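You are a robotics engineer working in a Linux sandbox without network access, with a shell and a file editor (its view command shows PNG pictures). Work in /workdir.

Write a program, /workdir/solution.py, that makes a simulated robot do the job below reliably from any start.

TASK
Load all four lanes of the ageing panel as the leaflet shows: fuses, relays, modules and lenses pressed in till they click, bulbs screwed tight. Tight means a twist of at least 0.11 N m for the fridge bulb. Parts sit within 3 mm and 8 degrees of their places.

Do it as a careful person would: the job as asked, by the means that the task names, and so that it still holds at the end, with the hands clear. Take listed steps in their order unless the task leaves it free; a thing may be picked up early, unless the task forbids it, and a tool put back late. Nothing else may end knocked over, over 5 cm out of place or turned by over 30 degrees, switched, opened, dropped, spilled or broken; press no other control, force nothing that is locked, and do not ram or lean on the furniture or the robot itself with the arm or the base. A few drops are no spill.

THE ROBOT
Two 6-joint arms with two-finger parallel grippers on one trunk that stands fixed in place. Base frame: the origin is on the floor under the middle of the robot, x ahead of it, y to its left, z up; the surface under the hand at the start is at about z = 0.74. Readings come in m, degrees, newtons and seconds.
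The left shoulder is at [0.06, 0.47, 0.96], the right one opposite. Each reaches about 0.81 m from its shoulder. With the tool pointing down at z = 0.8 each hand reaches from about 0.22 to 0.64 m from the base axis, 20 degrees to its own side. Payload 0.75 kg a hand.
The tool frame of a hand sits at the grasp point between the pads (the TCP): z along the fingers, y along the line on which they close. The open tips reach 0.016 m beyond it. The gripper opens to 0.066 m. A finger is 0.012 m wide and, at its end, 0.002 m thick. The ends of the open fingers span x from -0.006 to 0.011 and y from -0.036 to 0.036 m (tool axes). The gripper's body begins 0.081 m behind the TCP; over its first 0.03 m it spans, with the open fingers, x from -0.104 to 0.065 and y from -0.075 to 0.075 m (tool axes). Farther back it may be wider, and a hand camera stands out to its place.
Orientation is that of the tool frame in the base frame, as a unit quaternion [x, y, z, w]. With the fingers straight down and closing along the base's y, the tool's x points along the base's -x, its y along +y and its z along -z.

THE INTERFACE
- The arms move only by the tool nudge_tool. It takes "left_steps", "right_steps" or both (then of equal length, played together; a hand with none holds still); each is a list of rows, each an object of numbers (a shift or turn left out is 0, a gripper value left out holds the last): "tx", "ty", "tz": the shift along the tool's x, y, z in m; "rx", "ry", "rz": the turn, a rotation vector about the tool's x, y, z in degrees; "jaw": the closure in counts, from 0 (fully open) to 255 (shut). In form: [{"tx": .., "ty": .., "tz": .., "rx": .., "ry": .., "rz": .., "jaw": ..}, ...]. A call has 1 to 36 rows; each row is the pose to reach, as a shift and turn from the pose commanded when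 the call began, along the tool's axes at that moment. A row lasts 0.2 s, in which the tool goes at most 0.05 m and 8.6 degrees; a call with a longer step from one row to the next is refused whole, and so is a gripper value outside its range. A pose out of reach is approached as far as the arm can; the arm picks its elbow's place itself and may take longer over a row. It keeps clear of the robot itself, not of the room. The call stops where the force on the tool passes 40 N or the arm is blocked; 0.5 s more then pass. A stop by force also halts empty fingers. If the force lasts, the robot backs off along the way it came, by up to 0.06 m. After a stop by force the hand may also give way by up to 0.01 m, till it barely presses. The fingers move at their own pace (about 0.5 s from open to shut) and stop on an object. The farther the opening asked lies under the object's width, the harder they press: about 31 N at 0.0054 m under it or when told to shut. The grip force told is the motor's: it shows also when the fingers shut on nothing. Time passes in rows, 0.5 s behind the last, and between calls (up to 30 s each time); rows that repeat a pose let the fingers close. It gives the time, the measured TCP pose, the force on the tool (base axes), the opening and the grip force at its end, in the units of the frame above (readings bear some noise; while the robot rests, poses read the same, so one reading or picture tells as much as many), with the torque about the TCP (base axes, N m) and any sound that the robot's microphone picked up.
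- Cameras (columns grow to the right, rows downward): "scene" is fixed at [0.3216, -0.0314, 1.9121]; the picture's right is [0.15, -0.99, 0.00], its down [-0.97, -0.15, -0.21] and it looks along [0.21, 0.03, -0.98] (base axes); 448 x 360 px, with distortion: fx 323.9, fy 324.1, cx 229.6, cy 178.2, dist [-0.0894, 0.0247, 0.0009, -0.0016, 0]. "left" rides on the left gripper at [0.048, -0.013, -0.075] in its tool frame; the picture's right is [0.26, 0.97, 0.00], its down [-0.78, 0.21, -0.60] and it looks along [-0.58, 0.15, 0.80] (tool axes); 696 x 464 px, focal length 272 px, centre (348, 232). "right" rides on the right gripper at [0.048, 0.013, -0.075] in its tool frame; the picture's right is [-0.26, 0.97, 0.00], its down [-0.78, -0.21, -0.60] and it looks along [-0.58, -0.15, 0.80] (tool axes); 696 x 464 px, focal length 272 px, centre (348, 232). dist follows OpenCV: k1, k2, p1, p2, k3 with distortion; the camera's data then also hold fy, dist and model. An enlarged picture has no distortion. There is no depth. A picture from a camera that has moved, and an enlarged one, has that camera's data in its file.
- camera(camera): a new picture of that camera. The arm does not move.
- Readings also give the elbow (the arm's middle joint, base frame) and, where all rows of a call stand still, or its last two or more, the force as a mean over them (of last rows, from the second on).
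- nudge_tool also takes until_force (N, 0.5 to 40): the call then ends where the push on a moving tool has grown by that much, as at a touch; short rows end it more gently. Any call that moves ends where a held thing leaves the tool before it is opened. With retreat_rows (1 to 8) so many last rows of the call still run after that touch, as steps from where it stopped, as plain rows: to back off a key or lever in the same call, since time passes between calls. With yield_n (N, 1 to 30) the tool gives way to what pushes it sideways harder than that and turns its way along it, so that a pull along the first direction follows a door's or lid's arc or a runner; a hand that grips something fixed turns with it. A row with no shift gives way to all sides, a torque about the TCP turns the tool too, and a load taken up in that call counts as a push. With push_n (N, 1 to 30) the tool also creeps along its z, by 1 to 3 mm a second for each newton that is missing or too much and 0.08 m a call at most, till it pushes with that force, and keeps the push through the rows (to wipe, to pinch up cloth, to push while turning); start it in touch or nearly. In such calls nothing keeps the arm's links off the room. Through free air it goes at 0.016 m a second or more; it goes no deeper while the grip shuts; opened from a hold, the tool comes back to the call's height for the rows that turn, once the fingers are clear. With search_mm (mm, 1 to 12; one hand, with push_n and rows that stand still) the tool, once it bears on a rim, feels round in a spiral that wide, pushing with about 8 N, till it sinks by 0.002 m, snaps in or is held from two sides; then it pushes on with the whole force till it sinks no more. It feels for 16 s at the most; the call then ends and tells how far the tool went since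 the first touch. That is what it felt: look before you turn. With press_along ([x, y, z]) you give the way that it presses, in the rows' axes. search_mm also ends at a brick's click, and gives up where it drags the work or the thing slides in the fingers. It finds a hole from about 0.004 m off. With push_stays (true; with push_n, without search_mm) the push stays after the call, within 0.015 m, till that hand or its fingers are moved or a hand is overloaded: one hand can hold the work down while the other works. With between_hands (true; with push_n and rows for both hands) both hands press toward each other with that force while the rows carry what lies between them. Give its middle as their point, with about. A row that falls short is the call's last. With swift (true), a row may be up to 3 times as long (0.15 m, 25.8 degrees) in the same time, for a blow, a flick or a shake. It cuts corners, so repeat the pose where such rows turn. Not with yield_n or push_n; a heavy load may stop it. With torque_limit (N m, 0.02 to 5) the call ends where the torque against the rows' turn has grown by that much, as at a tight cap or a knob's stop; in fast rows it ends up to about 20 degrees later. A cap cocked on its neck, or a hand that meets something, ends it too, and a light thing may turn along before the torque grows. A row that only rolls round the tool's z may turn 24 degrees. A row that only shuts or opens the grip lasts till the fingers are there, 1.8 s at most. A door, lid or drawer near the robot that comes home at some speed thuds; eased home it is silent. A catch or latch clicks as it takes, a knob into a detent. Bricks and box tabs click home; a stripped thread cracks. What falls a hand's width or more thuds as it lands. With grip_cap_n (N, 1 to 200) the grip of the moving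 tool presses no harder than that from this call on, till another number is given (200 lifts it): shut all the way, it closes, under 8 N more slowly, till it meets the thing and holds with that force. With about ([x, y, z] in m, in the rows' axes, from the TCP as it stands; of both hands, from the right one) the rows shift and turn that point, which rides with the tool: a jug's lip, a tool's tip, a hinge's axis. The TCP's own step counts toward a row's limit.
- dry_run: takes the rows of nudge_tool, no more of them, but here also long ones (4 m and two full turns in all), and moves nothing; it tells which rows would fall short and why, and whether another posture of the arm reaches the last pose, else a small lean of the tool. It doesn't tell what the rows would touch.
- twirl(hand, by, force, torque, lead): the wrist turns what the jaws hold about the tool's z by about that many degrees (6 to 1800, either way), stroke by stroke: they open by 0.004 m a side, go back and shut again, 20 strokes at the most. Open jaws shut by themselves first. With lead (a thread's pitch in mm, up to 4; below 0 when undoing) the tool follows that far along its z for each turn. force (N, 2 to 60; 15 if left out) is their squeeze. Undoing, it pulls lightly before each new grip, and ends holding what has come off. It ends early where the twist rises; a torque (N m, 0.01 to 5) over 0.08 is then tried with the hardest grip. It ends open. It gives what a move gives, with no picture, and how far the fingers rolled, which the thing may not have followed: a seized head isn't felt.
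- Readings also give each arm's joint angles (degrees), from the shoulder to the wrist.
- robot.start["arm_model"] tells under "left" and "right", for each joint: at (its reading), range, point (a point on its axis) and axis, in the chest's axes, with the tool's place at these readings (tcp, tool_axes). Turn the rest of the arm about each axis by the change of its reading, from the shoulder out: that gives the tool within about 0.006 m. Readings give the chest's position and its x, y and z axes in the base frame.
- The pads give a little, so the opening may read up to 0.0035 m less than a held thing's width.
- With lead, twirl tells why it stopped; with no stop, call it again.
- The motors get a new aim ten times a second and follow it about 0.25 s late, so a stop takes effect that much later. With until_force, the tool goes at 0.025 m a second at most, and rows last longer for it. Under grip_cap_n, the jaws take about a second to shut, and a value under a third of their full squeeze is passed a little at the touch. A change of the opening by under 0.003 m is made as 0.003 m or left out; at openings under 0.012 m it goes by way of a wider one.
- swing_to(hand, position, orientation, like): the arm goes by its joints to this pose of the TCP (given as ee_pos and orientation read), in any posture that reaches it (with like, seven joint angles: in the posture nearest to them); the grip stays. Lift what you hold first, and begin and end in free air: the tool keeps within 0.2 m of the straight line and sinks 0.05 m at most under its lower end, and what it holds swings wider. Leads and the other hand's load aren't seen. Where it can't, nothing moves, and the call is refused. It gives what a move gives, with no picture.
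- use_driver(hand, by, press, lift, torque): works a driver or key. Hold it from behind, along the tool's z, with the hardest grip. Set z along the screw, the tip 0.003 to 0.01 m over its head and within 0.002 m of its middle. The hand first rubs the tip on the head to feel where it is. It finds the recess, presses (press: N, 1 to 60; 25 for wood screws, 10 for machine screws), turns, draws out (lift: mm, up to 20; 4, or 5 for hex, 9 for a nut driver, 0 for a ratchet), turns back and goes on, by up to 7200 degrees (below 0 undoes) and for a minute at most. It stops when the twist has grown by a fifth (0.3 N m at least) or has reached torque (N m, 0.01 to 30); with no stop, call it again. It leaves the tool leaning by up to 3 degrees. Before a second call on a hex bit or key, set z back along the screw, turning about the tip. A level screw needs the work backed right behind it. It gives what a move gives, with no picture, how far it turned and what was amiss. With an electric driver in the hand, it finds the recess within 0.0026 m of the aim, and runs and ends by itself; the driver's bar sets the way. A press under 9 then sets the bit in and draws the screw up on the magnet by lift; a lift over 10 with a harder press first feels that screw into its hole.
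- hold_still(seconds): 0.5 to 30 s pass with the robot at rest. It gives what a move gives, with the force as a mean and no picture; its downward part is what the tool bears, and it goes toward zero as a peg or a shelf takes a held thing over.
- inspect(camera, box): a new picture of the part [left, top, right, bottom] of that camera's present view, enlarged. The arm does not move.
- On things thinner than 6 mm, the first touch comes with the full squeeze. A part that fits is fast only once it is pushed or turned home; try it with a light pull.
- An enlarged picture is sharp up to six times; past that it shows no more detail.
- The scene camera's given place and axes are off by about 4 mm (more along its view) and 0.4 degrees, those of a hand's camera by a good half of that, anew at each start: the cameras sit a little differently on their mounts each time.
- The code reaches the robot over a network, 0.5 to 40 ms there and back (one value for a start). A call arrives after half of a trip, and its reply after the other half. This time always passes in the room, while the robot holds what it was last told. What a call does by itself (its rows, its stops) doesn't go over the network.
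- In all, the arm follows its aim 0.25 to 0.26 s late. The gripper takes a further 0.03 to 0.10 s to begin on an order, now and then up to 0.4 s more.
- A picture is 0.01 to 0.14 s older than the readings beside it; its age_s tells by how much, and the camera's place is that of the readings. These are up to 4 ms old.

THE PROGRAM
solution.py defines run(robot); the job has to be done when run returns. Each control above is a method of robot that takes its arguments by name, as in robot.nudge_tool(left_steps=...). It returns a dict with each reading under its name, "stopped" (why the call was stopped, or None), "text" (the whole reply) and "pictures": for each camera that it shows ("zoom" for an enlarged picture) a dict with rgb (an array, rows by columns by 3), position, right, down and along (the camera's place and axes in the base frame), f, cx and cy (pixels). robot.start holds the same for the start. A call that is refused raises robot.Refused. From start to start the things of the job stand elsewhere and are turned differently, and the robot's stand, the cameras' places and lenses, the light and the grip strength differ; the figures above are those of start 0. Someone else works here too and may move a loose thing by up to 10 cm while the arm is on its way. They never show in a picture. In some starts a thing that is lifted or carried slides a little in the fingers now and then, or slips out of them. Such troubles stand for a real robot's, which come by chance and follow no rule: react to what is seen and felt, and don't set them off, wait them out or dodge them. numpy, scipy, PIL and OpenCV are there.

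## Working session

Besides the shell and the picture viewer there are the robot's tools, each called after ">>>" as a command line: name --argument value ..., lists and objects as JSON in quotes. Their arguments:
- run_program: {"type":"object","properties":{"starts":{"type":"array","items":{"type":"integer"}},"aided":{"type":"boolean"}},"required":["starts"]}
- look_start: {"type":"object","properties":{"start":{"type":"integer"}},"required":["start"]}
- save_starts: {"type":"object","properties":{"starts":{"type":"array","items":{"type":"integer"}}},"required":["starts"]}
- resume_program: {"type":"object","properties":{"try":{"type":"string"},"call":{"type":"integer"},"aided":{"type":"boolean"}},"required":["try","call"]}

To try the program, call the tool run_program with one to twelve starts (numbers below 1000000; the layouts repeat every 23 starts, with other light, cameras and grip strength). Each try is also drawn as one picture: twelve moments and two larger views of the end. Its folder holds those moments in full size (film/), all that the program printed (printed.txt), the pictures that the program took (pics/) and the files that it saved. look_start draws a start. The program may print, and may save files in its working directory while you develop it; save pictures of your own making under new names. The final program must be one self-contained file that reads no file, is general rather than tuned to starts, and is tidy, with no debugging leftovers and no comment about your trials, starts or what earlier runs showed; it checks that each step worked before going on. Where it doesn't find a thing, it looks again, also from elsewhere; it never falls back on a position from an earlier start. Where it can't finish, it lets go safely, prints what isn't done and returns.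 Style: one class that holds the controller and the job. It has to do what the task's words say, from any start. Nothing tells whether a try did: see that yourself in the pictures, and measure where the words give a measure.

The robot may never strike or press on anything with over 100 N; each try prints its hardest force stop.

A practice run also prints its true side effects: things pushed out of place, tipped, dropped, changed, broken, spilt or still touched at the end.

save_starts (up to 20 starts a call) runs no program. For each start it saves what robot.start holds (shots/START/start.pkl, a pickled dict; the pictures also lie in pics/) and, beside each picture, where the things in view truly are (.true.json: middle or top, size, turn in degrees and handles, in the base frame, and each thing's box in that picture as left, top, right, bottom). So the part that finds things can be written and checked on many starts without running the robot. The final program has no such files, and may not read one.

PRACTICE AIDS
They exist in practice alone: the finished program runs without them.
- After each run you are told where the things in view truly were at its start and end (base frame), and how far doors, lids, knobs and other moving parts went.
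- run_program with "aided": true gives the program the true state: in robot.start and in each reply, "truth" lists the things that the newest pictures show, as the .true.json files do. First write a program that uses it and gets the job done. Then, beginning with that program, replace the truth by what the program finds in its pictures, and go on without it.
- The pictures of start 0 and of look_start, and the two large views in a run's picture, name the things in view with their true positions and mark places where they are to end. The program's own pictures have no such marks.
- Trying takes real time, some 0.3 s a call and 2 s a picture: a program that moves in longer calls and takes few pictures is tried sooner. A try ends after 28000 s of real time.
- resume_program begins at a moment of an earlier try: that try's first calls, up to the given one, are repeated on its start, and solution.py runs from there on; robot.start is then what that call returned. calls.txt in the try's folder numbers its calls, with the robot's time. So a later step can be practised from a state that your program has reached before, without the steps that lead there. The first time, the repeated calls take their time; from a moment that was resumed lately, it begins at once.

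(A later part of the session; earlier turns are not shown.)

```bash
cd /workdir && sed -n 520,700p src/e_job.py; ls -lt dev | head -30; cat mk.sh
```

```text
        self.rise(hand, 0.04)
        if height < MM and tight < 2:
            print(f"The bulb in lane {part.socket + 1} turns no farther, but its twist isn't confirmed.")
        return height < MM or tight > 1 and stalled

    # ------------------------------------------------------------ the job

    def fasten(self, hand, part, clicked=False, stuck=False):
        part.home = self.screw(part) if part.kind is BULB else self.press_home(hand, part, clicked, stuck)

    def deliver(self, carry, lane):
        """Takes the held part to where a carry ends and lets it go; false if that doesn't work out."""
        part, clicks = self.held, self.clicks
        if carry.socket is None:
            return self.put_down(carry)
        if not self.insert(carry, carry.socket == lane):
            return False
        self.release(carry)
        part.socket = carry.socket
        if part.socket == lane:
            self.fasten(carry.hand, part, self.clicks > clicks)
            if not part.home:
                self.note("TROUBLE", "lens" if part.kind in LENSES else "home")
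        return True

    def attempt(self, step, *arguments):
        """Runs a step; false if it fails, or asks for a pose that the arm can't take."""
        try:
            return step(*arguments)
        except (ValueError, self.robot.Refused) as error:
            self.note("NOTE", "refused", str(error)[:80])
            return False

    def let_go(self):
        """Opens the hand, just over whatever lies below if a part is still in it, and lifts it clear."""
        carry, part = self.carry, self.held
        if part and self.holding(carry):
            corners = apply(self.hand_pose(carry.hand) @ part.T, np.vstack(part.kind.shape.ends))
            self.rise(carry.hand, (height_at(relief(self.things()), corners) - corners[:, 2]).max() + MM)
        if part:
            self.release(carry)
        self.set_jaws(carry.hand, min(carry.width + GAP, JAW_SPAN))
        self.rise(carry.hand, 0.04)

    def back_out(self, carry):
        """Frees the hand after a carry has failed. A part that is still in it goes back to where it came from."""
        if self.held and self.holding(carry):
            if self.attempt(self.deliver, Record(**vars(carry) | vars(carry.origin)), None):
                return
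        lost = self.held or carry.part.socket is None
        self.let_go()
        if lost:
            self.survey([carry.part])

    def install(self, kind, lane):
        """Gets one part into its seat. Lenses of one colour look alike, but each clicks in one lane alone:
        one that doesn't is left lying there, to be taken on to the other lane."""
        self.note("=====", kind.name, lane)
        part, shunned = None, np.zeros((len(SIDE), len(kind.grasps)))
        for _ in range(10):
            loose = [other for other in self.parts if other.kind is kind and not other.home]
            loose.sort(key=lambda other: (other.socket != lane, not self.on_panel(other.T[:3, 3]), other is not part,
                                          other.T[1, 3]))
            carry = next(filter(None, (self.plan(other, lane, shunned) for other in loose)), None)
            self.note("plan", carry)
            if carry is None:
                self.survey([other for other in self.parts if other.socket is None])
                return
            part, planned, self.carry = carry.part, carry.part.T, carry
            if not self.attempt(self.hover, carry):
                self.note("TROUBLE", "find")
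                self.mirages.append((kind, part.T))
                self.survey([part])
            elif np.abs(part.T - planned).max() > 0.3:
                continue
            elif not (self.attempt(self.pick, carry) and self.attempt(self.deliver, carry, lane)):
                self.note("TROUBLE", "carry")
                self.back_out(carry)
            elif part.socket != lane:
                continue
            elif kind in LENSES:
                return
            if self.done(kind, lane):
                return
            shunned[carry.choice] += 2

    def prepare(self):
        for hand in SIDE:
            self.swing(hand, ASIDE[hand])
            self.parked.add(hand)
        self.find_panel()
        for hand in SIDE:
            self.calibrate(hand)
            self.swing(hand, ASIDE[hand])
        self.survey([])

    def load(self):
        """Goes through the leaflet step by step, and comes back to a lane that didn't work out."""
        self.prepare()
        for step in LEAFLET:
            for _ in range(3):
                for lane, kind in reversed(list(enumerate(step))):
                    if not self.done(kind, lane):
                        self.attempt(self.install, kind, lane)
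                    if self.held:
                        self.let_go()

    def done(self, kind, lane):
        return any(part.kind is kind and part.socket == lane and part.home for part in self.parts)

    def run(self):
        """Does the job as far as it can be done, takes the hands away and tells what is left."""
        try:
            self.load()
        except Exception as error:
            print("Stopped early:", error)
            if self.carry:
                self.attempt(self.let_go)
        for hand in SIDE:
            self.attempt(self.park, hand)
        left = [f"{kind.name} in lane {lane + 1}" for step in LEAFLET for lane, kind in enumerate(step)
                if not self.done(kind, lane)]
        print("Not done: " + ", ".join(left) if left else "All four lanes are loaded.")


def run(robot):
    PanelLoader(robot).run()
total 360468
-rw-r--r-- 1 agent agent       897 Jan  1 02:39 sheet.py
-rw-r--r-- 1 agent agent     89023 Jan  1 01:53 final_063.py
drwxr-xr-x 2 agent agent      4096 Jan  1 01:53 src_063
-rw-r--r-- 1 agent agent     95113 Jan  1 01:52 lib.py
-rw-r--r-- 1 agent agent     48748 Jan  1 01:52 x3.py
-rw-r--r-- 1 agent agent      1949 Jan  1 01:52 e30.py
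-rw-r--r-- 1 agent agent      1011 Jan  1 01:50 pull.py
-rw-r--r-- 1 agent agent      1125 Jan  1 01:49 w1.py
-rw-r--r-- 1 agent agent        34 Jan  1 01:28 cap340.py
-rw-r--r-- 1 agent agent       895 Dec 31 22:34 pc.py
drwxr-xr-x 2 agent agent      4096 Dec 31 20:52 src_052
-rw-r--r-- 1 agent agent     88784 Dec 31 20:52 final_052.py
drwxr-xr-x 2 agent agent      4096 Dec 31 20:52 src_051
-rw-r--r-- 1 agent agent       897 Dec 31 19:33 embed.py
-rw-r--r-- 1 agent agent       509 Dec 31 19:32 rise.py
-rw-r--r-- 1 agent agent      1482 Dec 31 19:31 tr.py
-rw-r--r-- 1 agent agent       728 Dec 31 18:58 pm.py
-rw-r--r-- 1 agent agent     86428 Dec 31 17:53 final_045.py
drwxr-xr-x 2 agent agent      4096 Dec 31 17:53 src_045
-rw-r--r-- 1 agent agent      2279 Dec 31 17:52 final.py
-rw-r--r-- 1 agent agent      6515 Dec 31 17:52 e1b.py
drwxr-xr-x 2 agent agent      4096 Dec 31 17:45 src_044
-rw-r--r-- 1 agent agent      2248 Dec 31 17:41 drops.py
-rw-r--r-- 1 agent agent       939 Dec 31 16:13 inj.py
drwxr-xr-x 2 agent agent      4096 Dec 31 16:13 src_043
-rw-r--r-- 1 agent agent       608 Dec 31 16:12 tw.py
-rw-r--r-- 1 agent agent        23 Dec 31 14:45 full.py
-rw-r--r-- 1 agent agent       589 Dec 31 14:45 st.py
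-rw-r--r-- 1 agent agent      2060 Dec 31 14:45 rv.py
#!/bin/sh
cd /workdir; cat src/a_geo.py src/b_vis.py $(ls src/c_*.py 2>/dev/null) src/d_core.py $(ls src/e_*.py 2>/dev/null) src/x_dev.py > dev/lib.py; cat dev/lib.py "$@" > solution.py; python3 -m py_compile solution.py
```

```bash
cd /workdir && cat src/d_core.py
```

```text
# The unknowns of the calibration: the panel's pose, the scene camera's error and each arm's errors.
PANEL, SCENE = slice(0, 6), slice(6, 12)
ARM = {hand: Record(joints=slice(k, k + 6), shift=slice(k + 6, k + 9), mount=slice(k + 9, k + 15))
       for hand, k in (("left", 12), ("right", 27))}
ARM_SPREAD = np.r_[np.array([1.2, 0.6, 0.6, 3, 1.2, 3]) * DEG, [MM] * 3, mm_deg(2, 0.2)]
SPREAD = np.r_[mm_deg((15, 15, 0.3), (0.02, 0.02, 2.0)), mm_deg((4, 4, 8), 0.4), ARM_SPREAD, ARM_SPREAD]
PARK = {"left": tool((0.3, 0.42, 0.93), -10), "right": tool((0.3, -0.42, 0.93), 10)}
ASIDE = {"left": tool((0.27, 0.5, 1.0)), "right": tool((0.08, -0.69, 1.0), -85)}
OVERLOOK = {"left": tool((0.3, 0.12, 1.05), -35, 5), "right": tool((0.3, -0.12, 1.05), 15, 5)}
LOOKOUTS = {"left": [tool((0.42, 0.25, 0.92), -20, 0), tool((0.56, 0.25, 0.93), -20, 25),
                     tool((0.42, 0.1, 0.92), -50, 5), tool((0.3, 0.2, 0.95), -20, -15)],
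            "right": [tool((0.35, -0.42, 0.95), 0, -12), tool((0.55, -0.42, 0.93), 0, 10),
                      tool((0.42, -0.15, 0.92), 30, 0), tool((0.3, -0.12, 0.95), 20, -15)]}
TILES = grid((0.32, 0.52, 0.72), np.arange(-0.6, 0.5, 0.2))
STATIONS = [(0.35, 0.0), (0.35, -0.06), (0.35, 0.06), (0.31, -0.03), (0.35, -0.12), (0.31, 0.1), (0.35, 0.14),
            (0.35, -0.2), (0.35, 0.22)]
DITHER = np.array([(0, 0), (-0.7, 0), (0.7, 0), (0, 0.7), (0, -0.7), (-1.3, 0), (1.3, 0), (0, 1.3), (0, -1.3)]) * MM
FUSE_BIAS, RELAY_BIAS = np.array([-0.5, 0, 0, 0.7]) * MM, 1.2 * MM
FRAME_BIAS, BULB_BIAS = np.array([-0.5, -0.35]) * MM, np.array([-0.9, 0.1]) * MM
RAISED = np.array([0, -2.5, 1, 0, 0, 0]) * DEG
GAP = 0.011
REGRASP = 6.0
BULB_GRIP, BULB_OPENING, BULB_PITCH, BULB_TWIST = 20, 0.04, 0.0028, 0.13


class PanelLoader:
    """Drives both arms and does the job."""

    def __init__(self, robot):
        self.robot = robot
        self.reading = robot.start
        self.aim = {hand: self.read_pose(hand) for hand in SIDE}
        self.errors = np.zeros(len(SPREAD))
        self.covariance = np.diag(SPREAD ** 2)
        self.sightings = []
        self.panel_shape, self.panel_guess = panel_model(), None
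        self.drift = {hand: np.zeros(6) for hand in SIDE}
        self.parked, self.astray = set(), set()
        self.parts, self.racks, self.mirages = [], [], []
        self.surveys = 0
        self.carry = self.held = None
        self.clicks = 0

    def call(self, control, **arguments):
        """Works one of the robot's controls and listens for a click."""
        reply = getattr(self.robot, control)(**arguments)
        self.clicks += "snap" in reply["text"] or "click" in reply["text"]
        return reply

    # ------------------------------------------------------------ where things truly are

    def read_pose(self, hand):
        return pose(Rotation.from_quat(self.reading[hand + "_orientation"]).as_matrix(), self.reading[hand + "_ee_pos"])

    def read_joints(self, hand):
        q = ik(hand, self.read_pose(hand))
        return np.delete(self.reading[hand + "_joint angles"], 2) * DEG if q is None else q

    def opening(self, hand):
        return self.reading[hand + "_grip_width"]

    def hand_pose(self, hand, q=None):
        """The tool's true pose at these joint readings, or at the present ones."""
        q = self.read_joints(hand) if q is None else q
        return shifted(fk(hand, q + self.errors[ARM[hand].joints]), self.errors[ARM[hand].shift])

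    def joints_for(self, hand, T):
        """The joint readings at which the tool truly has this pose."""
        q = ik(hand, shifted(T, -self.errors[ARM[hand].shift]))
        return None if q is None else q - self.errors[ARM[hand].joints]

    def mount(self, hand):
        return MOUNT[hand] @ exp6(self.errors[ARM[hand].mount])

    def panel_pose(self):
        return self.panel_guess @ exp6(self.errors[PANEL])

    def camera_pose(self, view):
        """The true pose of a view's camera, and how it depends on the calibration."""
        J = np.zeros((6, len(SPREAD)))
        if view.camera == "scene":
            J[:, SCENE] = np.eye(6)
            return view.given @ exp6(self.errors[SCENE]), J
        arm = ARM[view.camera]
        T = self.hand_pose(view.camera, view.q) @ self.mount(view.camera)
        into_camera = np.kron(np.eye(2), T[:3, :3].T)
        J[:, arm.joints] = into_camera @ jacobian(view.camera, view.q + self.errors[arm.joints], T[:3, 3])
        J[:, arm.shift] = into_camera[:, :3]
        J[:, arm.mount] = np.eye(6)
        return T, J

    def expected(self, view, thing):
        """Where the panel or the fingers should lie in a view's frame, and how that depends on the calibration."""
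        if thing == "fingers":
            J = np.zeros((6, len(SPREAD)))
            J[:, ARM[view.camera].mount] = -np.eye(6)
            return inv(self.mount(view.camera)), J
        camera, J = self.camera_pose(view)
        T, J = inv(camera) @ self.panel_pose(), -J
        J[:, PANEL] = adjoint(T)
        return T, J

    def doubt(self, J):
        """The spread of a pose in a camera's frame that depends on the calibration in this way."""
        return np.linalg.cholesky(J @ self.covariance @ J.T + np.diag(mm_deg(0.3, 0.12) ** 2))

    def recalibrate(self):
        """Refits the calibration to all sightings of the panel and the fingers."""
        for _ in range(2):
            H, g = np.diag(SPREAD ** -2.0), -self.errors / SPREAD ** 2
            for s in self.sightings:
                T, J = self.expected(s.view, s.thing)
                miss = log6(s.T @ inv(T))
                weight = s.info / (1 + miss @ s.info @ miss / 25)
                H += J.T @ weight @ J
                g += J.T @ weight @ miss
            self.covariance = np.linalg.inv(H)
            self.errors = self.errors + self.covariance @ g

    def sight(self, view, thing, others=()):
        """Finds the panel or the fingers in a view and lets that improve the calibration."""
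        guess, J = self.expected(view, thing)
        shape = view.fingers[0][0] if thing == "fingers" else self.panel_shape
        found = fit(view, shape, guess, self.doubt(J), others)
        if found.share < 0.4 or found.count < 60:
            return None
        info = np.linalg.solve(np.eye(6) + found.info * mm_deg(0.15, 0.06) ** 2, found.info)
        place = Record(camera=view.camera, given=view.given, q=view.q)
        self.sightings.append(Record(view=place, thing=thing, T=found.T, info=info))
        del self.sightings[22:-60]
        self.recalibrate()
        view.T = self.camera_pose(view)[0]
        return found

    def look(self, camera, window=None):
        """A new picture, or an enlarged part of one, with the camera's true pose."""
        if window is None:
            picture = self.call("camera", camera=camera)["pictures"][camera]
        else:
            picture = self.call("inspect", camera=camera, box=window)["pictures"]["zoom"]
        rgb = np.asarray(picture["rgb"], np.float32)
        axes = Rotation.from_matrix(np.transpose([picture[k] for k in ("right", "down", "along")])).as_matrix()
        view = Record(camera=camera, rgb=rgb, size=np.array(rgb.shape[1::-1]), f=picture["f"],
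                      centre=np.array([picture["cx"], picture["cy"]]) - 0.5, given=pose(axes, picture["position"]),
                      q=None, fingers=[])
        if camera in SIDE:
            view.q = self.read_joints(camera)
            view.fingers = [(finger_model(self.opening(camera)), inv(self.mount(camera)))]
        view.T = self.camera_pose(view)[0]
        view.tones = balance(view)
        return view

    def look_down_at(self, point, half):
        """An enlarged picture from the scene camera that shows so much to each side of a point."""
        picture = self.robot.start["pictures"]["scene"]
        p = np.array([picture[k] for k in ("right", "down", "along")]) @ (np.asarray(point) - picture["position"])
        size = np.array(picture["rgb"].shape[1::-1])
        reach = np.minimum(half / p[2] * picture["f"] * size / size.min(), size / 2)
        middle = np.clip(p[:2] / p[2] * picture["f"] + [picture["cx"], picture["cy"]], reach, size - reach)
        return self.look("scene", [int(v) for v in np.r_[middle - reach, middle + reach]])

    # ------------------------------------------------------------ moving

    def swing(self, hand, T):
        """Goes by the joints to a pose in free air."""
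        q = self.joints_for(hand, T)
        if q is None:
            raise ValueError("the pose is out of reach")
        self.swing_joints(hand, q)

    def swing_joints(self, hand, q, splits=2):
        """Goes to these joint readings, in shorter legs if that is refused; this makes the commanded pose known."""
        aims = q - sag(hand, q)
        aim = fk(hand, aims)
        try:
            self.reading = self.call("swing_to", hand=hand, position=aim[:3, 3].tolist(),
                                     orientation=Rotation.from_matrix(aim[:3, :3]).as_quat().tolist(),
                                     like=(np.insert(aims, 2, 0) / DEG).tolist())
        except self.robot.Refused:
            if not splits:
                raise
            for leg in ((self.read_joints(hand) + q) / 2 + RAISED, q):
                self.swing_joints(hand, leg, splits - 1)
        self.aim[hand] = aim
        self.astray.discard(hand)

    def send(self, hand, aims, opening=None, **options):
        """Plays commanded poses in one call; after a stop or a row that falls short, the aims are uncertain."""
        rows = []
        for aim in aims:
            step = log6(inv(self.aim[hand]) @ aim) / [1, 1, 1, DEG, DEG, DEG]
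            rows.append(dict(zip(("tx", "ty", "tz", "rx", "ry", "rz"), step.tolist())))
            if opening is not None:
                rows[-1]["jaw"] = float(np.clip(255 * (1 - opening / JAW_SPAN), 0, 255))
        self.reading = self.call("nudge_tool", **{hand + "_steps": rows}, **options)
        self.aim[hand] = aims[-1]
        if self.reading["stopped"]:
            self.aim, self.astray = {arm: self.resting_aim(arm) for arm in SIDE}, set(SIDE)
        elif "out of reach" in self.reading["text"]:
            self.astray.add(hand)
        return self.reading

    def resting_aim(self, hand):
        q = self.read_joints(hand)
        return fk(hand, q - sag(hand, q))

    def drive(self, hand, aims, opening=None, **options):
        """Plays joint aims, given as the readings in the middle of the joints' friction."""
        poses = [self.aim[hand]]
        for q in aims:
            poses += between(poses[-1], fk(hand, q - sag(hand, q) - self.drift[hand]), 0.048, 8.4 * DEG)
        for k in range(1, len(poses), 36):
            if self.send(hand, poses[k:k + 36], opening, **options)["stopped"]:
                break
        return self.reading

    def lead(self, hand):
        """How far each joint's aim lies ahead of it."""
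        q, aim = self.read_joints(hand), ik(hand, self.aim[hand])
        return np.zeros(6) if aim is None else aim + sag(hand, q) + self.drift[hand] - q

    def follow(self, hand, poses, opening=None, **options):
        """Runs through those of the true poses that are in reach, each joint's aim led ahead by its friction."""
        self.drift[hand] *= 0.5
        last, heading, aims = self.read_joints(hand), np.clip(self.lead(hand) / FRICTION, -1, 1), []
        for q in (self.joints_for(hand, T) for T in poses):
            if q is not None:
                heading = np.clip(heading + (q - last) / (0.15 * DEG), -1, 1)
                aims.append(q + FRICTION * heading)
                last = q
        return self.drive(hand, aims, opening, **options)

    def move(self, hand, *stops, step=0.02, opening=None, **options):
        """Takes the tool in straight lines through true poses."""
        poses = [self.hand_pose(hand)]
        for stop in stops:
            poses += between(poses[-1], stop, step, 6 * DEG)
        return self.follow(hand, poses[1:] + poses[-1:], opening, **options)

    def leads_for(self, hand, change):
        """Leads that take up the friction of the joints that are to turn; the others rest within theirs."""
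        resting = np.clip(self.lead(hand), -0.7 * FRICTION, 0.7 * FRICTION) * [0, 1, 0, 0, 0, 0]
        return np.where(np.abs(change) > 0.03 * DEG, np.sign(change) * FRICTION, resting)

    def turn_joints(self, hand, change):
        """Turns joints by a little, and learns from the outcome how far their aims have drifted."""
        start = self.read_joints(hand)
        self.drive(hand, [start + change + self.leads_for(hand, change)] * 2)
        turned, lead = self.read_joints(hand) - start, self.lead(hand)
        due = np.where(np.abs(turned) > 0.35 * FRICTION, np.sign(turned) * FRICTION, np.clip(lead, -FRICTION, FRICTION))
        self.drift[hand] += np.clip(due - lead, -0.4 * DEG, 0.4 * DEG)

    def joint_change(self, hand, point, miss, limits):
        """A change of the joints that makes up for a miss of a point on the tool, by as few heavy ones as will do."""
        J = self.point_jacobian(hand, point) / limits[:, None]
        for joints in ([0, 3, 4, 5], [0, 1, 3, 4, 5], range(6)):
            change, part = np.zeros(6), J[:, joints]
            change[joints] = np.linalg.solve(part.T @ part + np.eye(len(joints)) / (1.5 * DEG) ** 2,
                                             part.T @ (miss / limits))
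            if np.abs(J @ change - miss / limits).max() < 0.7:
                break
        return change

    def align(self, hand, T, point, within, height, tries=8):
        """Brings a point that rides with the tool to its place; returns what is left of the miss."""
        limits = np.r_[within, within, height, 1.3 * DEG, 1.3 * DEG, within / 0.04]
        for attempt in range(tries + 1):
            miss = self.miss_of(hand, T, point)
            self.note("al", miss)
            if attempt == tries or self.bearing(hand) or (np.abs(miss) < limits * (1 + 0.1 * attempt)).all():
                return miss
            self.turn_joints(hand, 0.8 * self.joint_change(hand, point, miss, limits))

    def bearing(self, hand):
        """Whether the tool bears on something with more force than the joints' friction can feign."""
        return self.reading[hand + "_force"][2] > 22

    def miss_of(self, hand, T, point):
        now = self.hand_pose(hand)
        return np.r_[apply(T, point) - apply(now, point), rotvec(T[:3, :3] @ now[:3, :3].T)]

    def point_jacobian(self, hand, point):
        q = self.read_joints(hand)
        return jacobian(hand, q, apply(fk(hand, q), point))

    def poise(self, hand, T, point, within, tries=6):
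        """Turns the lighter joints till sinking the shoulder alone would bring a point on the tool to its place."""
        limits = np.r_[within, within, 0.3 * MM, 1.3 * DEG, 1.3 * DEG, within / 0.04]
        for attempt in range(tries + 1):
            miss, sinking = self.miss_of(hand, T, point), self.point_jacobian(hand, point)[:, 1]
            height, left = -miss[2], miss - sinking * miss[2] / sinking[2]
            self.note("al", left + np.eye(6)[2] * height)
            if attempt == tries or height > 0.6 * MM and (np.abs(left) < limits * (1 + 0.15 * attempt)).all():
                return height
            change = 0.8 * self.joint_change(hand, point, left, limits)
            below = height - change[1] * sinking[2]
            change[1] = (4 * MM - below) / sinking[2] if below < 1.5 * MM else 0
            self.turn_joints(hand, change)

    def lower(self, hand, point, depth, force):
        """Sinks a point on the tool by the shoulder alone, and leaves it bearing down lightly."""
        q, lever = self.read_joints(hand), -self.point_jacobian(hand, point)[2, 1]
        first = np.clip(self.lead(hand)[1], 0, FRICTION[1])
        last = FRICTION[1] + depth / lever + lever * force / STIFFNESS[1]
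        self.drift[hand] *= 0.3
        return self.drive(hand, [q + np.eye(6)[1] * (first + t * (last - first)) for t in (0.25, 0.5, 0.75, 1, 1)])

    def lift(self, hand, point, height):
        """Raises a point on the tool by the shoulder alone."""
        q, lever = self.read_joints(hand), -self.point_jacobian(hand, point)[2, 1]
        self.drift[hand] *= 0.3
        return self.drive(hand, [q - np.eye(6)[1] * (FRICTION[1] + t * height / lever) for t in (0, 0.5, 1, 1)])

    def relax(self, hand):
        """Aims at the pose that the tool has, so that it presses on nothing."""
        self.drift[hand] *= 0.5
        self.drive(hand, [self.read_joints(hand)] * 2)

    def set_jaws(self, hand, opening, **options):
        return self.send(hand, [self.aim[hand]], opening, **options)

    def rise(self, hand, height):
        """Raises the tool straight up, or by the shoulder at the end of the arm's reach; returns how far it rose."""
        start = self.hand_pose(hand)
        if self.joints_for(hand, shifted(start, height * UP)) is None:
            self.lift(hand, TIP, height)
        else:
            self.move(hand, shifted(start, height * UP), step=0.008)
        return (self.hand_pose(hand) - start)[2, 3]

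    def travel(self, hand, T, opening=None):
        """Goes by the joints to a pose, hopping over the things on the way."""
        self.parked.discard(hand)
        if hand in self.astray or np.abs(self.lead(hand)).max() > 2.5 * DEG:
            q = self.joints_for(hand, shifted(self.hand_pose(hand), 0.012 * UP))
            self.swing_joints(hand, self.read_joints(hand) + RAISED if q is None else q)
        start, end = self.read_joints(hand), self.joints_for(hand, T)
        if end is None:
            raise ValueError("the pose is out of reach")
        points = hand_points(self.opening(hand), opening or self.opening(hand))
        if self.held:
            points = np.vstack([points, apply(self.held.T, np.vstack(self.held.kind.shape.ends))])
        heights = cv2.dilate(relief(self.things()), np.ones((15, 15)))
        reach = np.array([0.6, 0.6, 0.45, 0.12, 0.2, 0.12])
        n = int(np.linalg.norm((end - start) * reach) / (0.025 if self.held else 0.035)) + 2
        poses = [self.hand_pose(hand, q) for q in np.linspace(start, end, n)]
        need = np.array([max(0.0, 0.015 - clearance(heights, points, at)) for at in poses])
        apart = np.abs(np.arange(n) - np.arange(n)[:, None])
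        lifts = (need - 0.012 * np.maximum(apart - 1, 0)).max(1)
        way = [shifted(at, lift * UP) for at, lift in zip(poses, lifts)]
        way = between(poses[0], way[0], 0.012, 1) + way + way[-1:] + between(way[-1], T, 0.01, 1)
        return self.follow(hand, way, opening)

    def park(self, hand):
        if hand not in self.parked:
            self.travel(hand, PARK[hand])
            self.parked.add(hand)

    def park_other(self, hand):
        self.park("left" if hand == "right" else "right")

    def find_panel(self):
        """Looks for the panel from above, and else with one hand's camera after the other."""
        for camera in ("scene", *SIDE):
            if camera == "scene":
                view = self.look_down_at(np.r_[(TABLE_LOW + TABLE_HIGH) / 2, TABLE_Z], 0.6)
            else:
                self.swing(camera, OVERLOOK[camera])
                view = self.look(camera)
                self.swing(camera, ASIDE[camera])
            guesses, shares = board_poses(view), []
            if guesses and camera == "scene":
                view = self.look_down_at(guesses[0][:3, 3], 0.19)
            for self.panel_guess in guesses:
                T, J = self.expected(view, "panel")
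                shares.append(fit(view, self.panel_shape, T, self.doubt(J), view.fingers).share)
            self.note("panel", camera, shares, guesses and log6(guesses[0]))
            if guesses:
                self.panel_guess = guesses[np.argmax(shares)]
                if self.sight(view, "panel", view.fingers):
                    return
        raise LookupError("the panel isn't to be seen")

    def calibrate(self, hand):
        """Looks at the panel from several sides."""
        stands = {"right": [(-110, -90, 150, 0, 15), (-60, -150, 110, 70, 25), (-30, 20, 90, 10, 45),
                            (-110, 70, 75, 0, 25), (-20, 0, 80, 90, 35), (-60, -130, 80, -25, 20)],
                  "left": [(-100, 150, 150, -20, 25), (-20, 180, 110, -90, 30), (-30, 130, 100, -10, 48),
                           (20, 150, 90, -50, 45)]}[hand]
        for x, y, z, yaw, lean in stands:
            self.swing(hand, self.panel_pose() @ tool(np.array([x, y, z]) * MM, yaw, lean))
            view = self.look(hand)
            self.sight(view, "panel", view.fingers)
            self.sight(view, "fingers", [(self.panel_shape, inv(view.T) @ self.panel_pose())])
```

```bash
cd /workdir && cut -c1-200 dev/x3.py | tail -30; echo ----; cat dev/w1.py; echo ----; cat dev/embed.py; echo ---; cat src/x_dev.py | head -120; cat dev/pc.py; ls runs/063_start4603; cat runs/063_start4603/printed.txt
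```

```text
import base64,zlib
OLD=pickle.loads(zlib.decompress(base64.b64decode(b'eJzEe3k4lV3bt0REZjKPyUwyJva67JTMRCRC5jEzoRIZIlIyVlQqSiIqUtrXZZMhMoQkkimZMiRDMvR173Xd7/d+x/e893Mf33Mfx7f/aNidnWtdy7nO4ff7XVE0GQ0fqSifM+lSybShnq4ng9Lt
def restore(d):
    d.errors=OLD['errors']; d.covariance=OLD['cov']; d.sightings=OLD['sightings']; d.panel_guess=OLD['panel_guess']
    for p in OLD['parts']: p=Record(**p); p.kind=KINDS[p.kind]; d.parts.append(p)
    d.racks=[(BULB_RACK if b else FUSE_RACK,T) for b,T in OLD['racks']]
    d.aim={h:d.resting_aim(h) for h in SIDE}

def go(d):
    restore(d); h='right'; d.parked={'left'}
    part=[p for p in d.parts if p.kind is BLACK_RELAY and p.home][0]; part.home=False
    part.T=inv(d.hand_pose(h))@shifted(part.T,0.002*UP); d.held=part
    d.swing(h,d.hand_pose(h))
    carry=Record(part=part,hand=h,width=0.028,socket=2); d.carry=carry
    d.release(carry); d.fasten(h,part,stuck=True); print('home',part.home,'clicks',d.clicks)
    d.rise(h,0.04)
----
import sys, json; sys.path.insert(0,'/workdir/dev')
from st import *
d=state('57:2305',320)
d.note=lambda w,*a: print('  ',w,'%.2f %.2f'%(a[1].share,a[1].like), md(log6(inv(a[2])@a[1].T)))
part=[p for p in d.parts if p.kind is BLACK_RELAY and p.home][0]; T0=part.T.copy()
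ims=[]
for n,w in ((347,0.0327),(359,0.039)):
    f='/workdir/runs/056_start2305/pics/%d_right'%n; j=json.load(open(f+'.json'))
    given=pose(Rotation.from_matrix(np.transpose([j[k] for k in('right','down','along')])).as_matrix(),j['position'])
    q=ik('right',given@inv(MOUNT['right'])); rgb=cv2.imread(f+'.png')[...,::-1].astype(np.float32)
    def look(c):
        v=Record(camera='right',rgb=rgb,size=np.array(rgb.shape[1::-1]),f=j['f'],centre=np.array([j['cx'],j['cy']])-0.5,given=given,q=q,fingers=[(finger_model(w),inv(d.mount('right')))])
        v.T=d.camera_pose(v)[0]; v.tones=balance(v); return v
    d.look=look; part.T=T0.copy(); off=d.seated('right',part); print(n, None if off is None else md(off))
    ims.append(cv2.resize(rgb[20:260,220:480,::-1].astype(np.uint8),None,fx=2.5,fy=2.5))
cv2.imwrite('/workdir/v/a.png',np.hstack(ims))
----
import sys,base64,zlib; sys.path.insert(0,'/workdir/dev')
from rv import *
# embed.py RUN:START [call]  -> prints code that restores the nearest saved state
R=find(sys.argv[1]); fs=sorted(glob.glob(R+'/state_*.pkl'))
f=R+'/state.pkl' if len(sys.argv)<3 else [f for f in fs if int(f[-8:-4])<=int(sys.argv[2])][-1]
S=pickle.load(open(f,'rb')); S['views']=[]; S['sightings']=S['sightings'][:22]+S['sightings'][22:][-30:]
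print('import base64,zlib\nOLD=pickle.loads(zlib.decompress(base64.b64decode(%r)))'%base64.b64encode(zlib.compress(pickle.dumps(S))))
print('''def restore(d):
    d.errors=OLD['errors']; d.covariance=OLD['cov']; d.sightings=OLD['sightings']; d.panel_guess=OLD['panel_guess']
    for p in OLD['parts']: p=Record(**p); p.kind=KINDS[p.kind]; d.parts.append(p)
    d.racks=[(BULB_RACK if b else FUSE_RACK,T) for b,T in OLD['racks']]
    d.aim={h:d.resting_aim(h) for h in SIDE}
''')
---

# ================= development only
import pickle, time, os
np.set_printoptions(precision=3, suppress=True, linewidth=220)
LOGF = None
VIEWS = []
def log(*a):
    global LOGF
    if LOGF is None: LOGF = open('dev.txt', 'w')
    print(*a, file=LOGF, flush=True)
def md(v): return (np.asarray(v) / mm_deg(1, 1)).round(2)
def extra(r):
    skip = ('left', 'right', 'chest', 'time')
    return ' / '.join(l for l in r['text'].split('\n') if not l.startswith(skip) or 'joints allow' not in l and ':' not in l[:24])
CAP = [1700]
class Abort(BaseException): pass
class Spy:
    def __init__(s, robot): s.r = robot; s.start = robot.start; s.Refused = robot.Refused; s.n = 0
    def __getattr__(s, name):
        def f(**k):
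            r = getattr(s.r, name)(**k); s.n += 1; s.last = r
            if s.n > CAP[0]: raise Abort('cap')
            if name in ('camera', 'inspect') and 'heard' in r['text']: log('   #%d' % s.n, 'picture w 0 0', [l for l in r['text'].split('\n') if 'heard' in l])
            if name not in ('camera', 'inspect'):
                h = k.get('hand') or ('left' if 'left_steps' in k else 'right')
                o = {a: (np.round(b, 3).tolist() if isinstance(b, list) else b) for a, b in k.items() if 'steps' not in a and a not in ('hand', 'position', 'orientation', 'like')}
                log('   #%d' % s.n, name[:2], h[0], len(k.get(h + '_steps', [])), o or '', 't', r['time'], 'p', *(np.array(r[h + '_ee_pos']) * 1e3).round(1), 'F', *np.round(r[h + '_force']).astype(int), 'M', *r[h + '_moment'], 'w', round(r[h + '_grip_width'] * 1e3, 1), r[h + '_grip_force'], extra(r))
            return r
        return f
class Dev(PanelLoader):
    def __init__(s, robot): super().__init__(Spy(robot))
    def look(s, camera, window=None):
        v = super().look(camera, window); v.n = s.robot.n
        VIEWS.append({k: a for k, a in vars(v).items() if k not in ('rgb', 'fingers', 'tones')} | {'opening': s.opening(camera) if camera in SIDE else 0, 'tag': getattr(s, 'tag', ''), 'truth': s.robot.last.get('truth')})
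        return v
    def sight(s, view, thing, others=()):
        g = s.expected(view, thing)[0]; f = super().sight(view, thing, others)
        if f: VIEWS[-1].setdefault('fits', []).append(Record(edge=f.edge))
        log('   sight', view.n, thing, None if f is None else ('%.2f %d' % (f.share, f.count), md(log6(f.T @ inv(g)))))
        return f
    def note(s, what, *a):
        if what in ('find', 'held', 'home'):
            p, f, T = a; log('  ', what, p.kind.name, '%.2f %.2f' % (f.share, f.like), md(np.r_[(f.T - T)[:3, 3], rotvec(f.T[:3, :3] @ T[:3, :3].T)]), 'at', (f.T[:3, 3] * 1e3).round(1), [(t['centre'], t['yaw'], t['tilt']) for t in VIEWS[-1]['truth'] or [] if p.kind.name in t['name'] and np.linalg.norm(t['centre'] - f.T[:3, 3]) < 0.022] or '')
            VIEWS[-1].setdefault('fits', []).append(Record(edge=f.edge))
        elif what == 'plan':
            c = a[0]
            if c is None: return log('PLAN none')
            ang = lambda T: 'yaw %.0f lean %.0f q %s' % (np.arctan2(-T[0, 1], T[1, 1]) / DEG, np.arcsin(-T[2, 0]) / DEG, (s.joints_for(c.hand, T) / DEG).round().astype(int).tolist())
            log('PLAN', c.part.kind.name, c.hand, 'from', c.part.T[:3, 3], ang(c.part.T @ c.turn @ c.grasp), 'to', c.socket, c.to[:3, 3], ang(c.to @ c.grasp))
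        else: log('  ', what, *[md(x) if isinstance(x, np.ndarray) and x.shape == (6,) else x for x in a])
        if what == 'TROUBLE':
            s.troubles = getattr(s, 'troubles', []) + [a[0]]
            log('   TRUTH', [(t['name'], t['centre'], t['yaw'], t['tilt']) for t in s.robot.camera(camera='scene').get('truth') or [] if t['tilt'] > 10 or t['centre'][2] < 0.7]); VIEWS.append({'n': s.robot.n, 'camera': 'extra', 'truth': s.robot.last.get('truth')})
            if s.fatal(s.troubles): raise Abort(a[0])
    def fatal(s, t): return len([x for x in t if x != 'lens']) > 4 or len(t) > 8
    def install(s, kind, lane):
        s.save('state_%04d.pkl' % s.robot.n, []); return super().install(kind, lane)
    def save(s, name='state.pkl', views=VIEWS):
        pickle.dump(dict(views=views, racks=[(r is BULB_RACK, T) for r, T in s.racks], errors=s.errors, panel_guess=s.panel_guess, cov=s.covariance, sightings=s.sightings, parts=[dict(vars(p), kind=KINDS.index(p.kind)) for p in s.parts]), open(name, 'wb'))
    def begin(s, hands=SIDE):
        for h in SIDE: s.swing(h, ASIDE[h]); s.parked.add(h)
        s.find_panel()
        for h in hands:
            s.calibrate(h); s.swing(h, ASIDE[h])
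        log('errors', s.errors / SPREAD, 'sd', np.sqrt(np.diag(s.covariance)) / SPREAD); log('panel', log6(s.panel_pose()) * 1e3)
    def lag(s, h):
        q = s.read_joints(h); return ((q - ik(h, s.aim[h]) - sag(h, q)) / DEG).round(2)
    def truth(s, name):
        return [t for t in s.robot.start['truth'] if t['name'] == name]

def run(robot):
    d=Dev(robot)
    try: go(d)
    except Abort as e: log('   NOTE ABORT', e); print('ABORT', e)
    finally: d.save()
"""pc.py run:start:call:before:after ... : the pictures around a call of any run"""
import cv2, glob, os, sys, numpy as np
rows=[]
for a in sys.argv[1:]:
    run,st,n,b,c=a.split(':'); n,b,c=int(n),int(b),int(c); R='/workdir/runs/%s_start%s'%(run,st)
    fs=[f for f in sorted(glob.glob(R+'/pics/*.png'),key=lambda f:int(os.path.basename(f).split('_')[0])) if not os.path.basename(f).startswith('000')]
    calls=[int(l.split()[0]) for l in open(R+'/calls.txt') if l.split()[3] in('camera','inspect')]
    assert len(calls)==len(fs),(len(calls),len(fs))
    i=sum(k<n for k in calls); row=[]
    for k,f in list(zip(calls,fs))[i-b:i+c]:
        im=cv2.resize(cv2.imread(f),(382,255),interpolation=cv2.INTER_AREA); cv2.putText(im,'%s #%d %s'%(st,k,os.path.basename(f)[:-4]),(4,16),0,0.5,(0,0,255),2); row.append(im)
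    rows.append(np.hstack(row))
cv2.imwrite('/workdir/v/a.png',np.vstack(rows))
calls.txt
film
film.png
pics
printed.txt
solution.py
All four lanes are loaded.
```

```bash
cd /workdir && for s in 4603:319:365 4604:365:480 4606:640:700; do IFS=: read a b c <<< "$s"; echo "== $a"; python3 - <<EOF
C=[(int(l.split()[0]),float(l.split()[1]),l.split()[3]) for l in open('runs/063_start$a/calls.txt')]
out=[]
for i in range($b,$c):
    n,t,k=C[i-1]
    out.append('#%d CAM'%n if k=='camera' else ('%.1f'%(t-C[i-2][1]) if k=='nudge_tool' else k))
print(' '.join(out))
EOF
done
```

```text
== 4603
#319 CAM 5.5 #321 CAM 2.4 1.0 0.9 1.0 0.9 #327 CAM 1.2 1.0 0.9 1.6 #332 CAM 1.3 1.3 1.6 1.7 1.8 1.7 1.1 1.4 0.9 #342 CAM 1.3 1.6 1.5 1.7 1.8 1.7 1.1 1.4 0.9 #352 CAM 1.1 2.0 6.5 5.6 #357 CAM 1.0 2.0 0.9 #361 CAM 1.3 7.7 #364 CAM
== 4604
#365 CAM 3.5 #367 CAM 2.4 1.0 0.9 0.9 1.0 #373 CAM 1.2 1.0 1.3 1.5 #378 CAM 1.3 1.1 1.6 1.7 1.7 1.8 1.1 1.3 1.0 #388 CAM 1.3 1.5 1.0 0.9 1.5 1.8 1.7 1.7 1.2 1.3 1.4 #400 CAM 1.1 1.9 6.8 6.5 #405 CAM 2.3 0.9 #408 CAM 1.3 6.9 #411 CAM 1.1 1.5 0.9 1.0 1.5 #417 CAM 6.7 7.1 #420 CAM 2.0 0.9 1.0 0.9 0.9 #426 CAM 1.2 4.1 #429 CAM 1.8 #431 CAM 1.4 0.9 1.6 #435 CAM 2.1 #437 CAM 2.0 #439 CAM 1.4 1.4 1.5 #443 CAM 1.4 1.1 1.5 1.8 1.7 1.1 1.4 1.7 #452 CAM 7.9 5.3 #455 CAM 2.1 0.9 1.0 #459 CAM 1.2 7.8 0.9 #463 CAM 1.2 1.6 0.9 0.9 1.6 #469 CAM 5.0 #471 CAM 2.0 0.9 #474 CAM 1.2 4.6 #477 CAM 2.0 #479 CAM
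== 4606
7.7 0.8 #642 CAM 2.4 0.9 0.9 0.9 0.9 1.0 #649 CAM 1.2 0.9 0.7 1.5 #654 CAM 1.3 1.4 1.5 1.7 1.8 1.7 1.1 1.3 0.9 #664 CAM 1.7 1.3 0.9 0.9 1.5 1.7 1.8 1.1 1.4 0.9 #675 CAM 1.1 1.9 8.2 0.9 5.1 #681 CAM 2.0 0.9 #684 CAM 1.2 6.2 #687 CAM 1.2 1.5 0.9 1.0 1.5 #693 CAM 7.0 7.0 #696 CAM 2.2 0.9 0.9
```

```bash
cd /workdir && cat > dev/pulltest.py <<'EOF'
import numpy as np
from scipy.spatial.transform import Rotation
def run(robot):
    r=robot.start
    h=min(('left','right'),key=lambda h:r[h+'_ee_pos'][2])
    print(h,r[h+'_ee_pos'],r[h+'_grip_width'],r[h+'_force'])
    for k in range(16):
        R=Rotation.from_quat(r[h+'_orientation']).as_matrix()
        d=R.T@np.array([0,0,0.005])
        row=dict(tx=d[0],ty=d[1],tz=d[2])
        r=robot.nudge_tool(**{h+'_steps':[row,row]})
        print(k,r[h+'_ee_pos'],r[h+'_grip_width'],r[h+'_force'],r['stopped'],[l for l in r['text'].split('\n') if 'heard' in l or 'sound' in l],[(t['centre'],t['tilt']) for t in r.get('truth') or [] if 'relay' in t['name'] and abs(t['centre'][0]-0.563)<0.01 and abs(t['centre'][1]-r[h+'_ee_pos'][1])<0.03])
        if k%3==2:
            t=robot.camera(camera=h).get('truth') or []
            print('   ',[(x['name'],x['centre'],x['tilt']) for x in t if 'relay' in x['name'] and np.linalg.norm(np.array(x['centre'])-r[h+'_ee_pos'])<0.05])
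        if r['stopped']: break
EOF
cp dev/pulltest.py solution.py
```

```text
(no output)
```

>>> resume_program --try "063_start4603" --call 327 --aided true

```text
start 4603: the program ran to its end; ended at 491 s after 10 calls; force stops 1, the hardest at 40 N; side effects: age relay2 is still touched; picture: runs/064_start4603/film.png
truly, at the start (base frame, m): banded fuse middle [0.543, 0.304, 0.753], turned 7.0 degrees; banded fuse middle [0.55, 0.247, 0.753], turned 7.0 degrees; banded fuse middle [0.557, 0.191, 0.753], turned 7.0 degrees; banded fuse middle [0.564, 0.131, 0.753], turned 7.0 degrees; blue relay middle [0.398, 0.282, 0.758], turned -78.0 degrees; black relay middle [0.372, 0.081, 0.758], turned -88.0 degrees; black relay middle [0.468, 0.095, 0.758], turned -92.0 degrees; blue relay middle [0.486, 0.158, 0.758], turned -60.0 degrees; chip module middle [0.506, -0.333, 0.746], turned -73.0 degrees; chip module middle [0.435, -0.415, 0.746], turned -92.0 degrees; chip module middle [0.512, -0.42, 0.746], turned -66.0 degrees; chip module middle [0.391, -0.471, 0.746], turned -60.0 degrees; clear lens middle [0.596, -0.341, 0.751], turned -86.0 degrees; orange lens middle [0.683, -0.355, 0.751], turned -71.0 degrees; clear lens middle [0.657, -0.43, 0.751], turned -79.0 degrees; orange lens middle [0.576, -0.488, 0.751], turned -61.0 degrees
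truly, at the end (base frame, m): banded fuse middle [0.521, 0.006, 0.775], turned -90.0 degrees; banded fuse middle [0.521, -0.065, 0.775], turned -90.0 degrees; banded fuse middle [0.521, -0.136, 0.775], turned -90.0 degrees; banded fuse middle [0.521, -0.206, 0.775], turned -90.0 degrees; blue relay middle [0.398, 0.282, 0.758], turned -78.0 degrees; black relay middle [0.563, -0.135, 0.783], turned -89.0 degrees; black relay middle [0.561, -0.067, 0.785], turned -90.0 degrees; blue relay middle [0.563, -0.204, 0.783], turned -89.0 degrees; chip module middle [0.506, -0.333, 0.746], turned -73.0 degrees; chip module middle [0.435, -0.415, 0.746], turned -92.0 degrees; chip module middle [0.512, -0.42, 0.746], turned -66.0 degrees; chip module middle [0.391, -0.471, 0.746], turned -60.0 degrees; clear lens middle [0.596, -0.341, 0.751], turned -86.0 degrees; orange lens middle [0.683, -0.355, 0.751], turned -71.0 degrees; clear lens middle [0.657, -0.43, 0.751], turned -79.0 degrees; orange lens middle [0.576, -0.488, 0.751], turned -61.0 degrees
right [0.5571, -0.0762, 0.802] 0.0275 [-1.0, 0.3, 3.1]
0 [0.557, -0.0762, 0.8021] 0.0275 [0.6, 0.1, -0.5] None [] [([0.563, -0.067, 0.784], 7)]
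1 [0.5569, -0.0762, 0.8022] 0.0275 [5.8, 4.0, -4.4] None [] [([0.563, -0.067, 0.784], 7)]
2 [0.5567, -0.0761, 0.8026] 0.0272 [7.8, 5.8, -10.6] None [] [([0.563, -0.067, 0.784], 7)]
    [('black relay', [0.563, -0.067, 0.784], 7)]
3 [0.5555, -0.0763, 0.803] 0.0269 [11.5, 8.1, -13.2] None [] [([0.562, -0.067, 0.784], 8)]
4 [0.5551, -0.0763, 0.8032] 0.0269 [15.4, 12.0, -15.8] None [] [([0.562, -0.067, 0.784], 9)]
5 [0.5546, -0.0763, 0.8037] 0.0269 [17.9, 14.2, -18.2] None [] [([0.562, -0.067, 0.785], 9)]
    [('black relay', [0.562, -0.067, 0.785], 9)]
6 [0.5536, -0.0763, 0.8041] 0.0269 [21.2, 17.4, -21.0] None [] [([0.561, -0.067, 0.785], 10)]
7 [0.5533, -0.0761, 0.8041] 0.0269 [5.2, 3.1, -5.4] stopped in row 2 (right hand): the force on the tool passed its limit at 40 N (the readings are from after the stop); the commanded pose is now the measured one [] [([0.561, -0.067, 0.785], 10)]
```

```bash
cd /workdir && cat > solution.py <<'EOF'
import numpy as np
def run(robot):
    r=robot.start
    h=min(('left','right'),key=lambda h:r[h+'_ee_pos'][2])
    print(h,r[h+'_ee_pos'],r[h+'_grip_width'],r[h+'_force'])
    t=robot.camera(camera=h).get('truth') or []
    for x in t:
        if 'relay' in x['name']: print(x)
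EOF
```

```text
(no output)
```

>>> resume_program --try "063_start4603" --call 352 --aided true

```text
start 4603: the program ran to its end; ended at 514 s after 1 calls; force stops 0; side effects: none; picture: runs/065_start4603/film.png
truly, at the start (base frame, m): banded fuse middle [0.543, 0.304, 0.753], turned 7.0 degrees; banded fuse middle [0.55, 0.247, 0.753], turned 7.0 degrees; banded fuse middle [0.557, 0.191, 0.753], turned 7.0 degrees; banded fuse middle [0.564, 0.131, 0.753], turned 7.0 degrees; blue relay middle [0.398, 0.282, 0.758], turned -78.0 degrees; black relay middle [0.372, 0.081, 0.758], turned -88.0 degrees; black relay middle [0.468, 0.095, 0.758], turned -92.0 degrees; blue relay middle [0.486, 0.158, 0.758], turned -60.0 degrees; chip module middle [0.506, -0.333, 0.746], turned -73.0 degrees; chip module middle [0.435, -0.415, 0.746], turned -92.0 degrees; chip module middle [0.512, -0.42, 0.746], turned -66.0 degrees; chip module middle [0.391, -0.471, 0.746], turned -60.0 degrees; clear lens middle [0.596, -0.341, 0.751], turned -86.0 degrees; orange lens middle [0.683, -0.355, 0.751], turned -71.0 degrees; clear lens middle [0.657, -0.43, 0.751], turned -79.0 degrees; orange lens middle [0.576, -0.488, 0.751], turned -61.0 degrees
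truly, at the end (base frame, m): banded fuse middle [0.521, 0.006, 0.775], turned -90.0 degrees; banded fuse middle [0.521, -0.065, 0.775], turned -90.0 degrees; banded fuse middle [0.521, -0.136, 0.775], turned -90.0 degrees; banded fuse middle [0.521, -0.206, 0.775], turned -90.0 degrees; blue relay middle [0.398, 0.282, 0.758], turned -78.0 degrees; black relay middle [0.563, -0.135, 0.783], turned -89.0 degrees; black relay middle [0.563, -0.066, 0.783], turned -90.0 degrees; blue relay middle [0.563, -0.204, 0.783], turned -89.0 degrees; chip module middle [0.506, -0.333, 0.746], turned -73.0 degrees; chip module middle [0.435, -0.415, 0.746], turned -92.0 degrees; chip module middle [0.512, -0.42, 0.746], turned -66.0 degrees; chip module middle [0.391, -0.471, 0.746], turned -60.0 degrees; clear lens middle [0.596, -0.341, 0.751], turned -86.0 degrees; orange lens middle [0.683, -0.355, 0.751], turned -71.0 degrees; clear lens middle [0.657, -0.43, 0.751], turned -79.0 degrees; orange lens middle [0.576, -0.488, 0.751], turned -61.0 degrees
right [0.5606, -0.0736, 0.8391] 0.0394 [6.2, 6.4, -3.6]
{'name': 'blue relay', 'centre': [0.398, 0.282, 0.758], 'size': [0.028, 0.022, 0.036], 'yaw': -78.0, 'tilt': 0, 'foot_top_z': [0.74, 0.776]}
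{'name': 'black relay', 'centre': [0.563, -0.135, 0.783], 'size': [0.028, 0.022, 0.036], 'yaw': -89.0, 'tilt': 2, 'foot_top_z': [0.764, 0.802]}
{'name': 'black relay', 'centre': [0.563, -0.066, 0.783], 'size': [0.028, 0.022, 0.036], 'yaw': -90.0, 'tilt': 5, 'foot_top_z': [0.764, 0.803]}
{'name': 'blue relay', 'centre': [0.563, -0.204, 0.783], 'size': [0.028, 0.022, 0.036], 'yaw': -89.0, 'tilt': 3, 'foot_top_z': [0.764, 0.801]}
```

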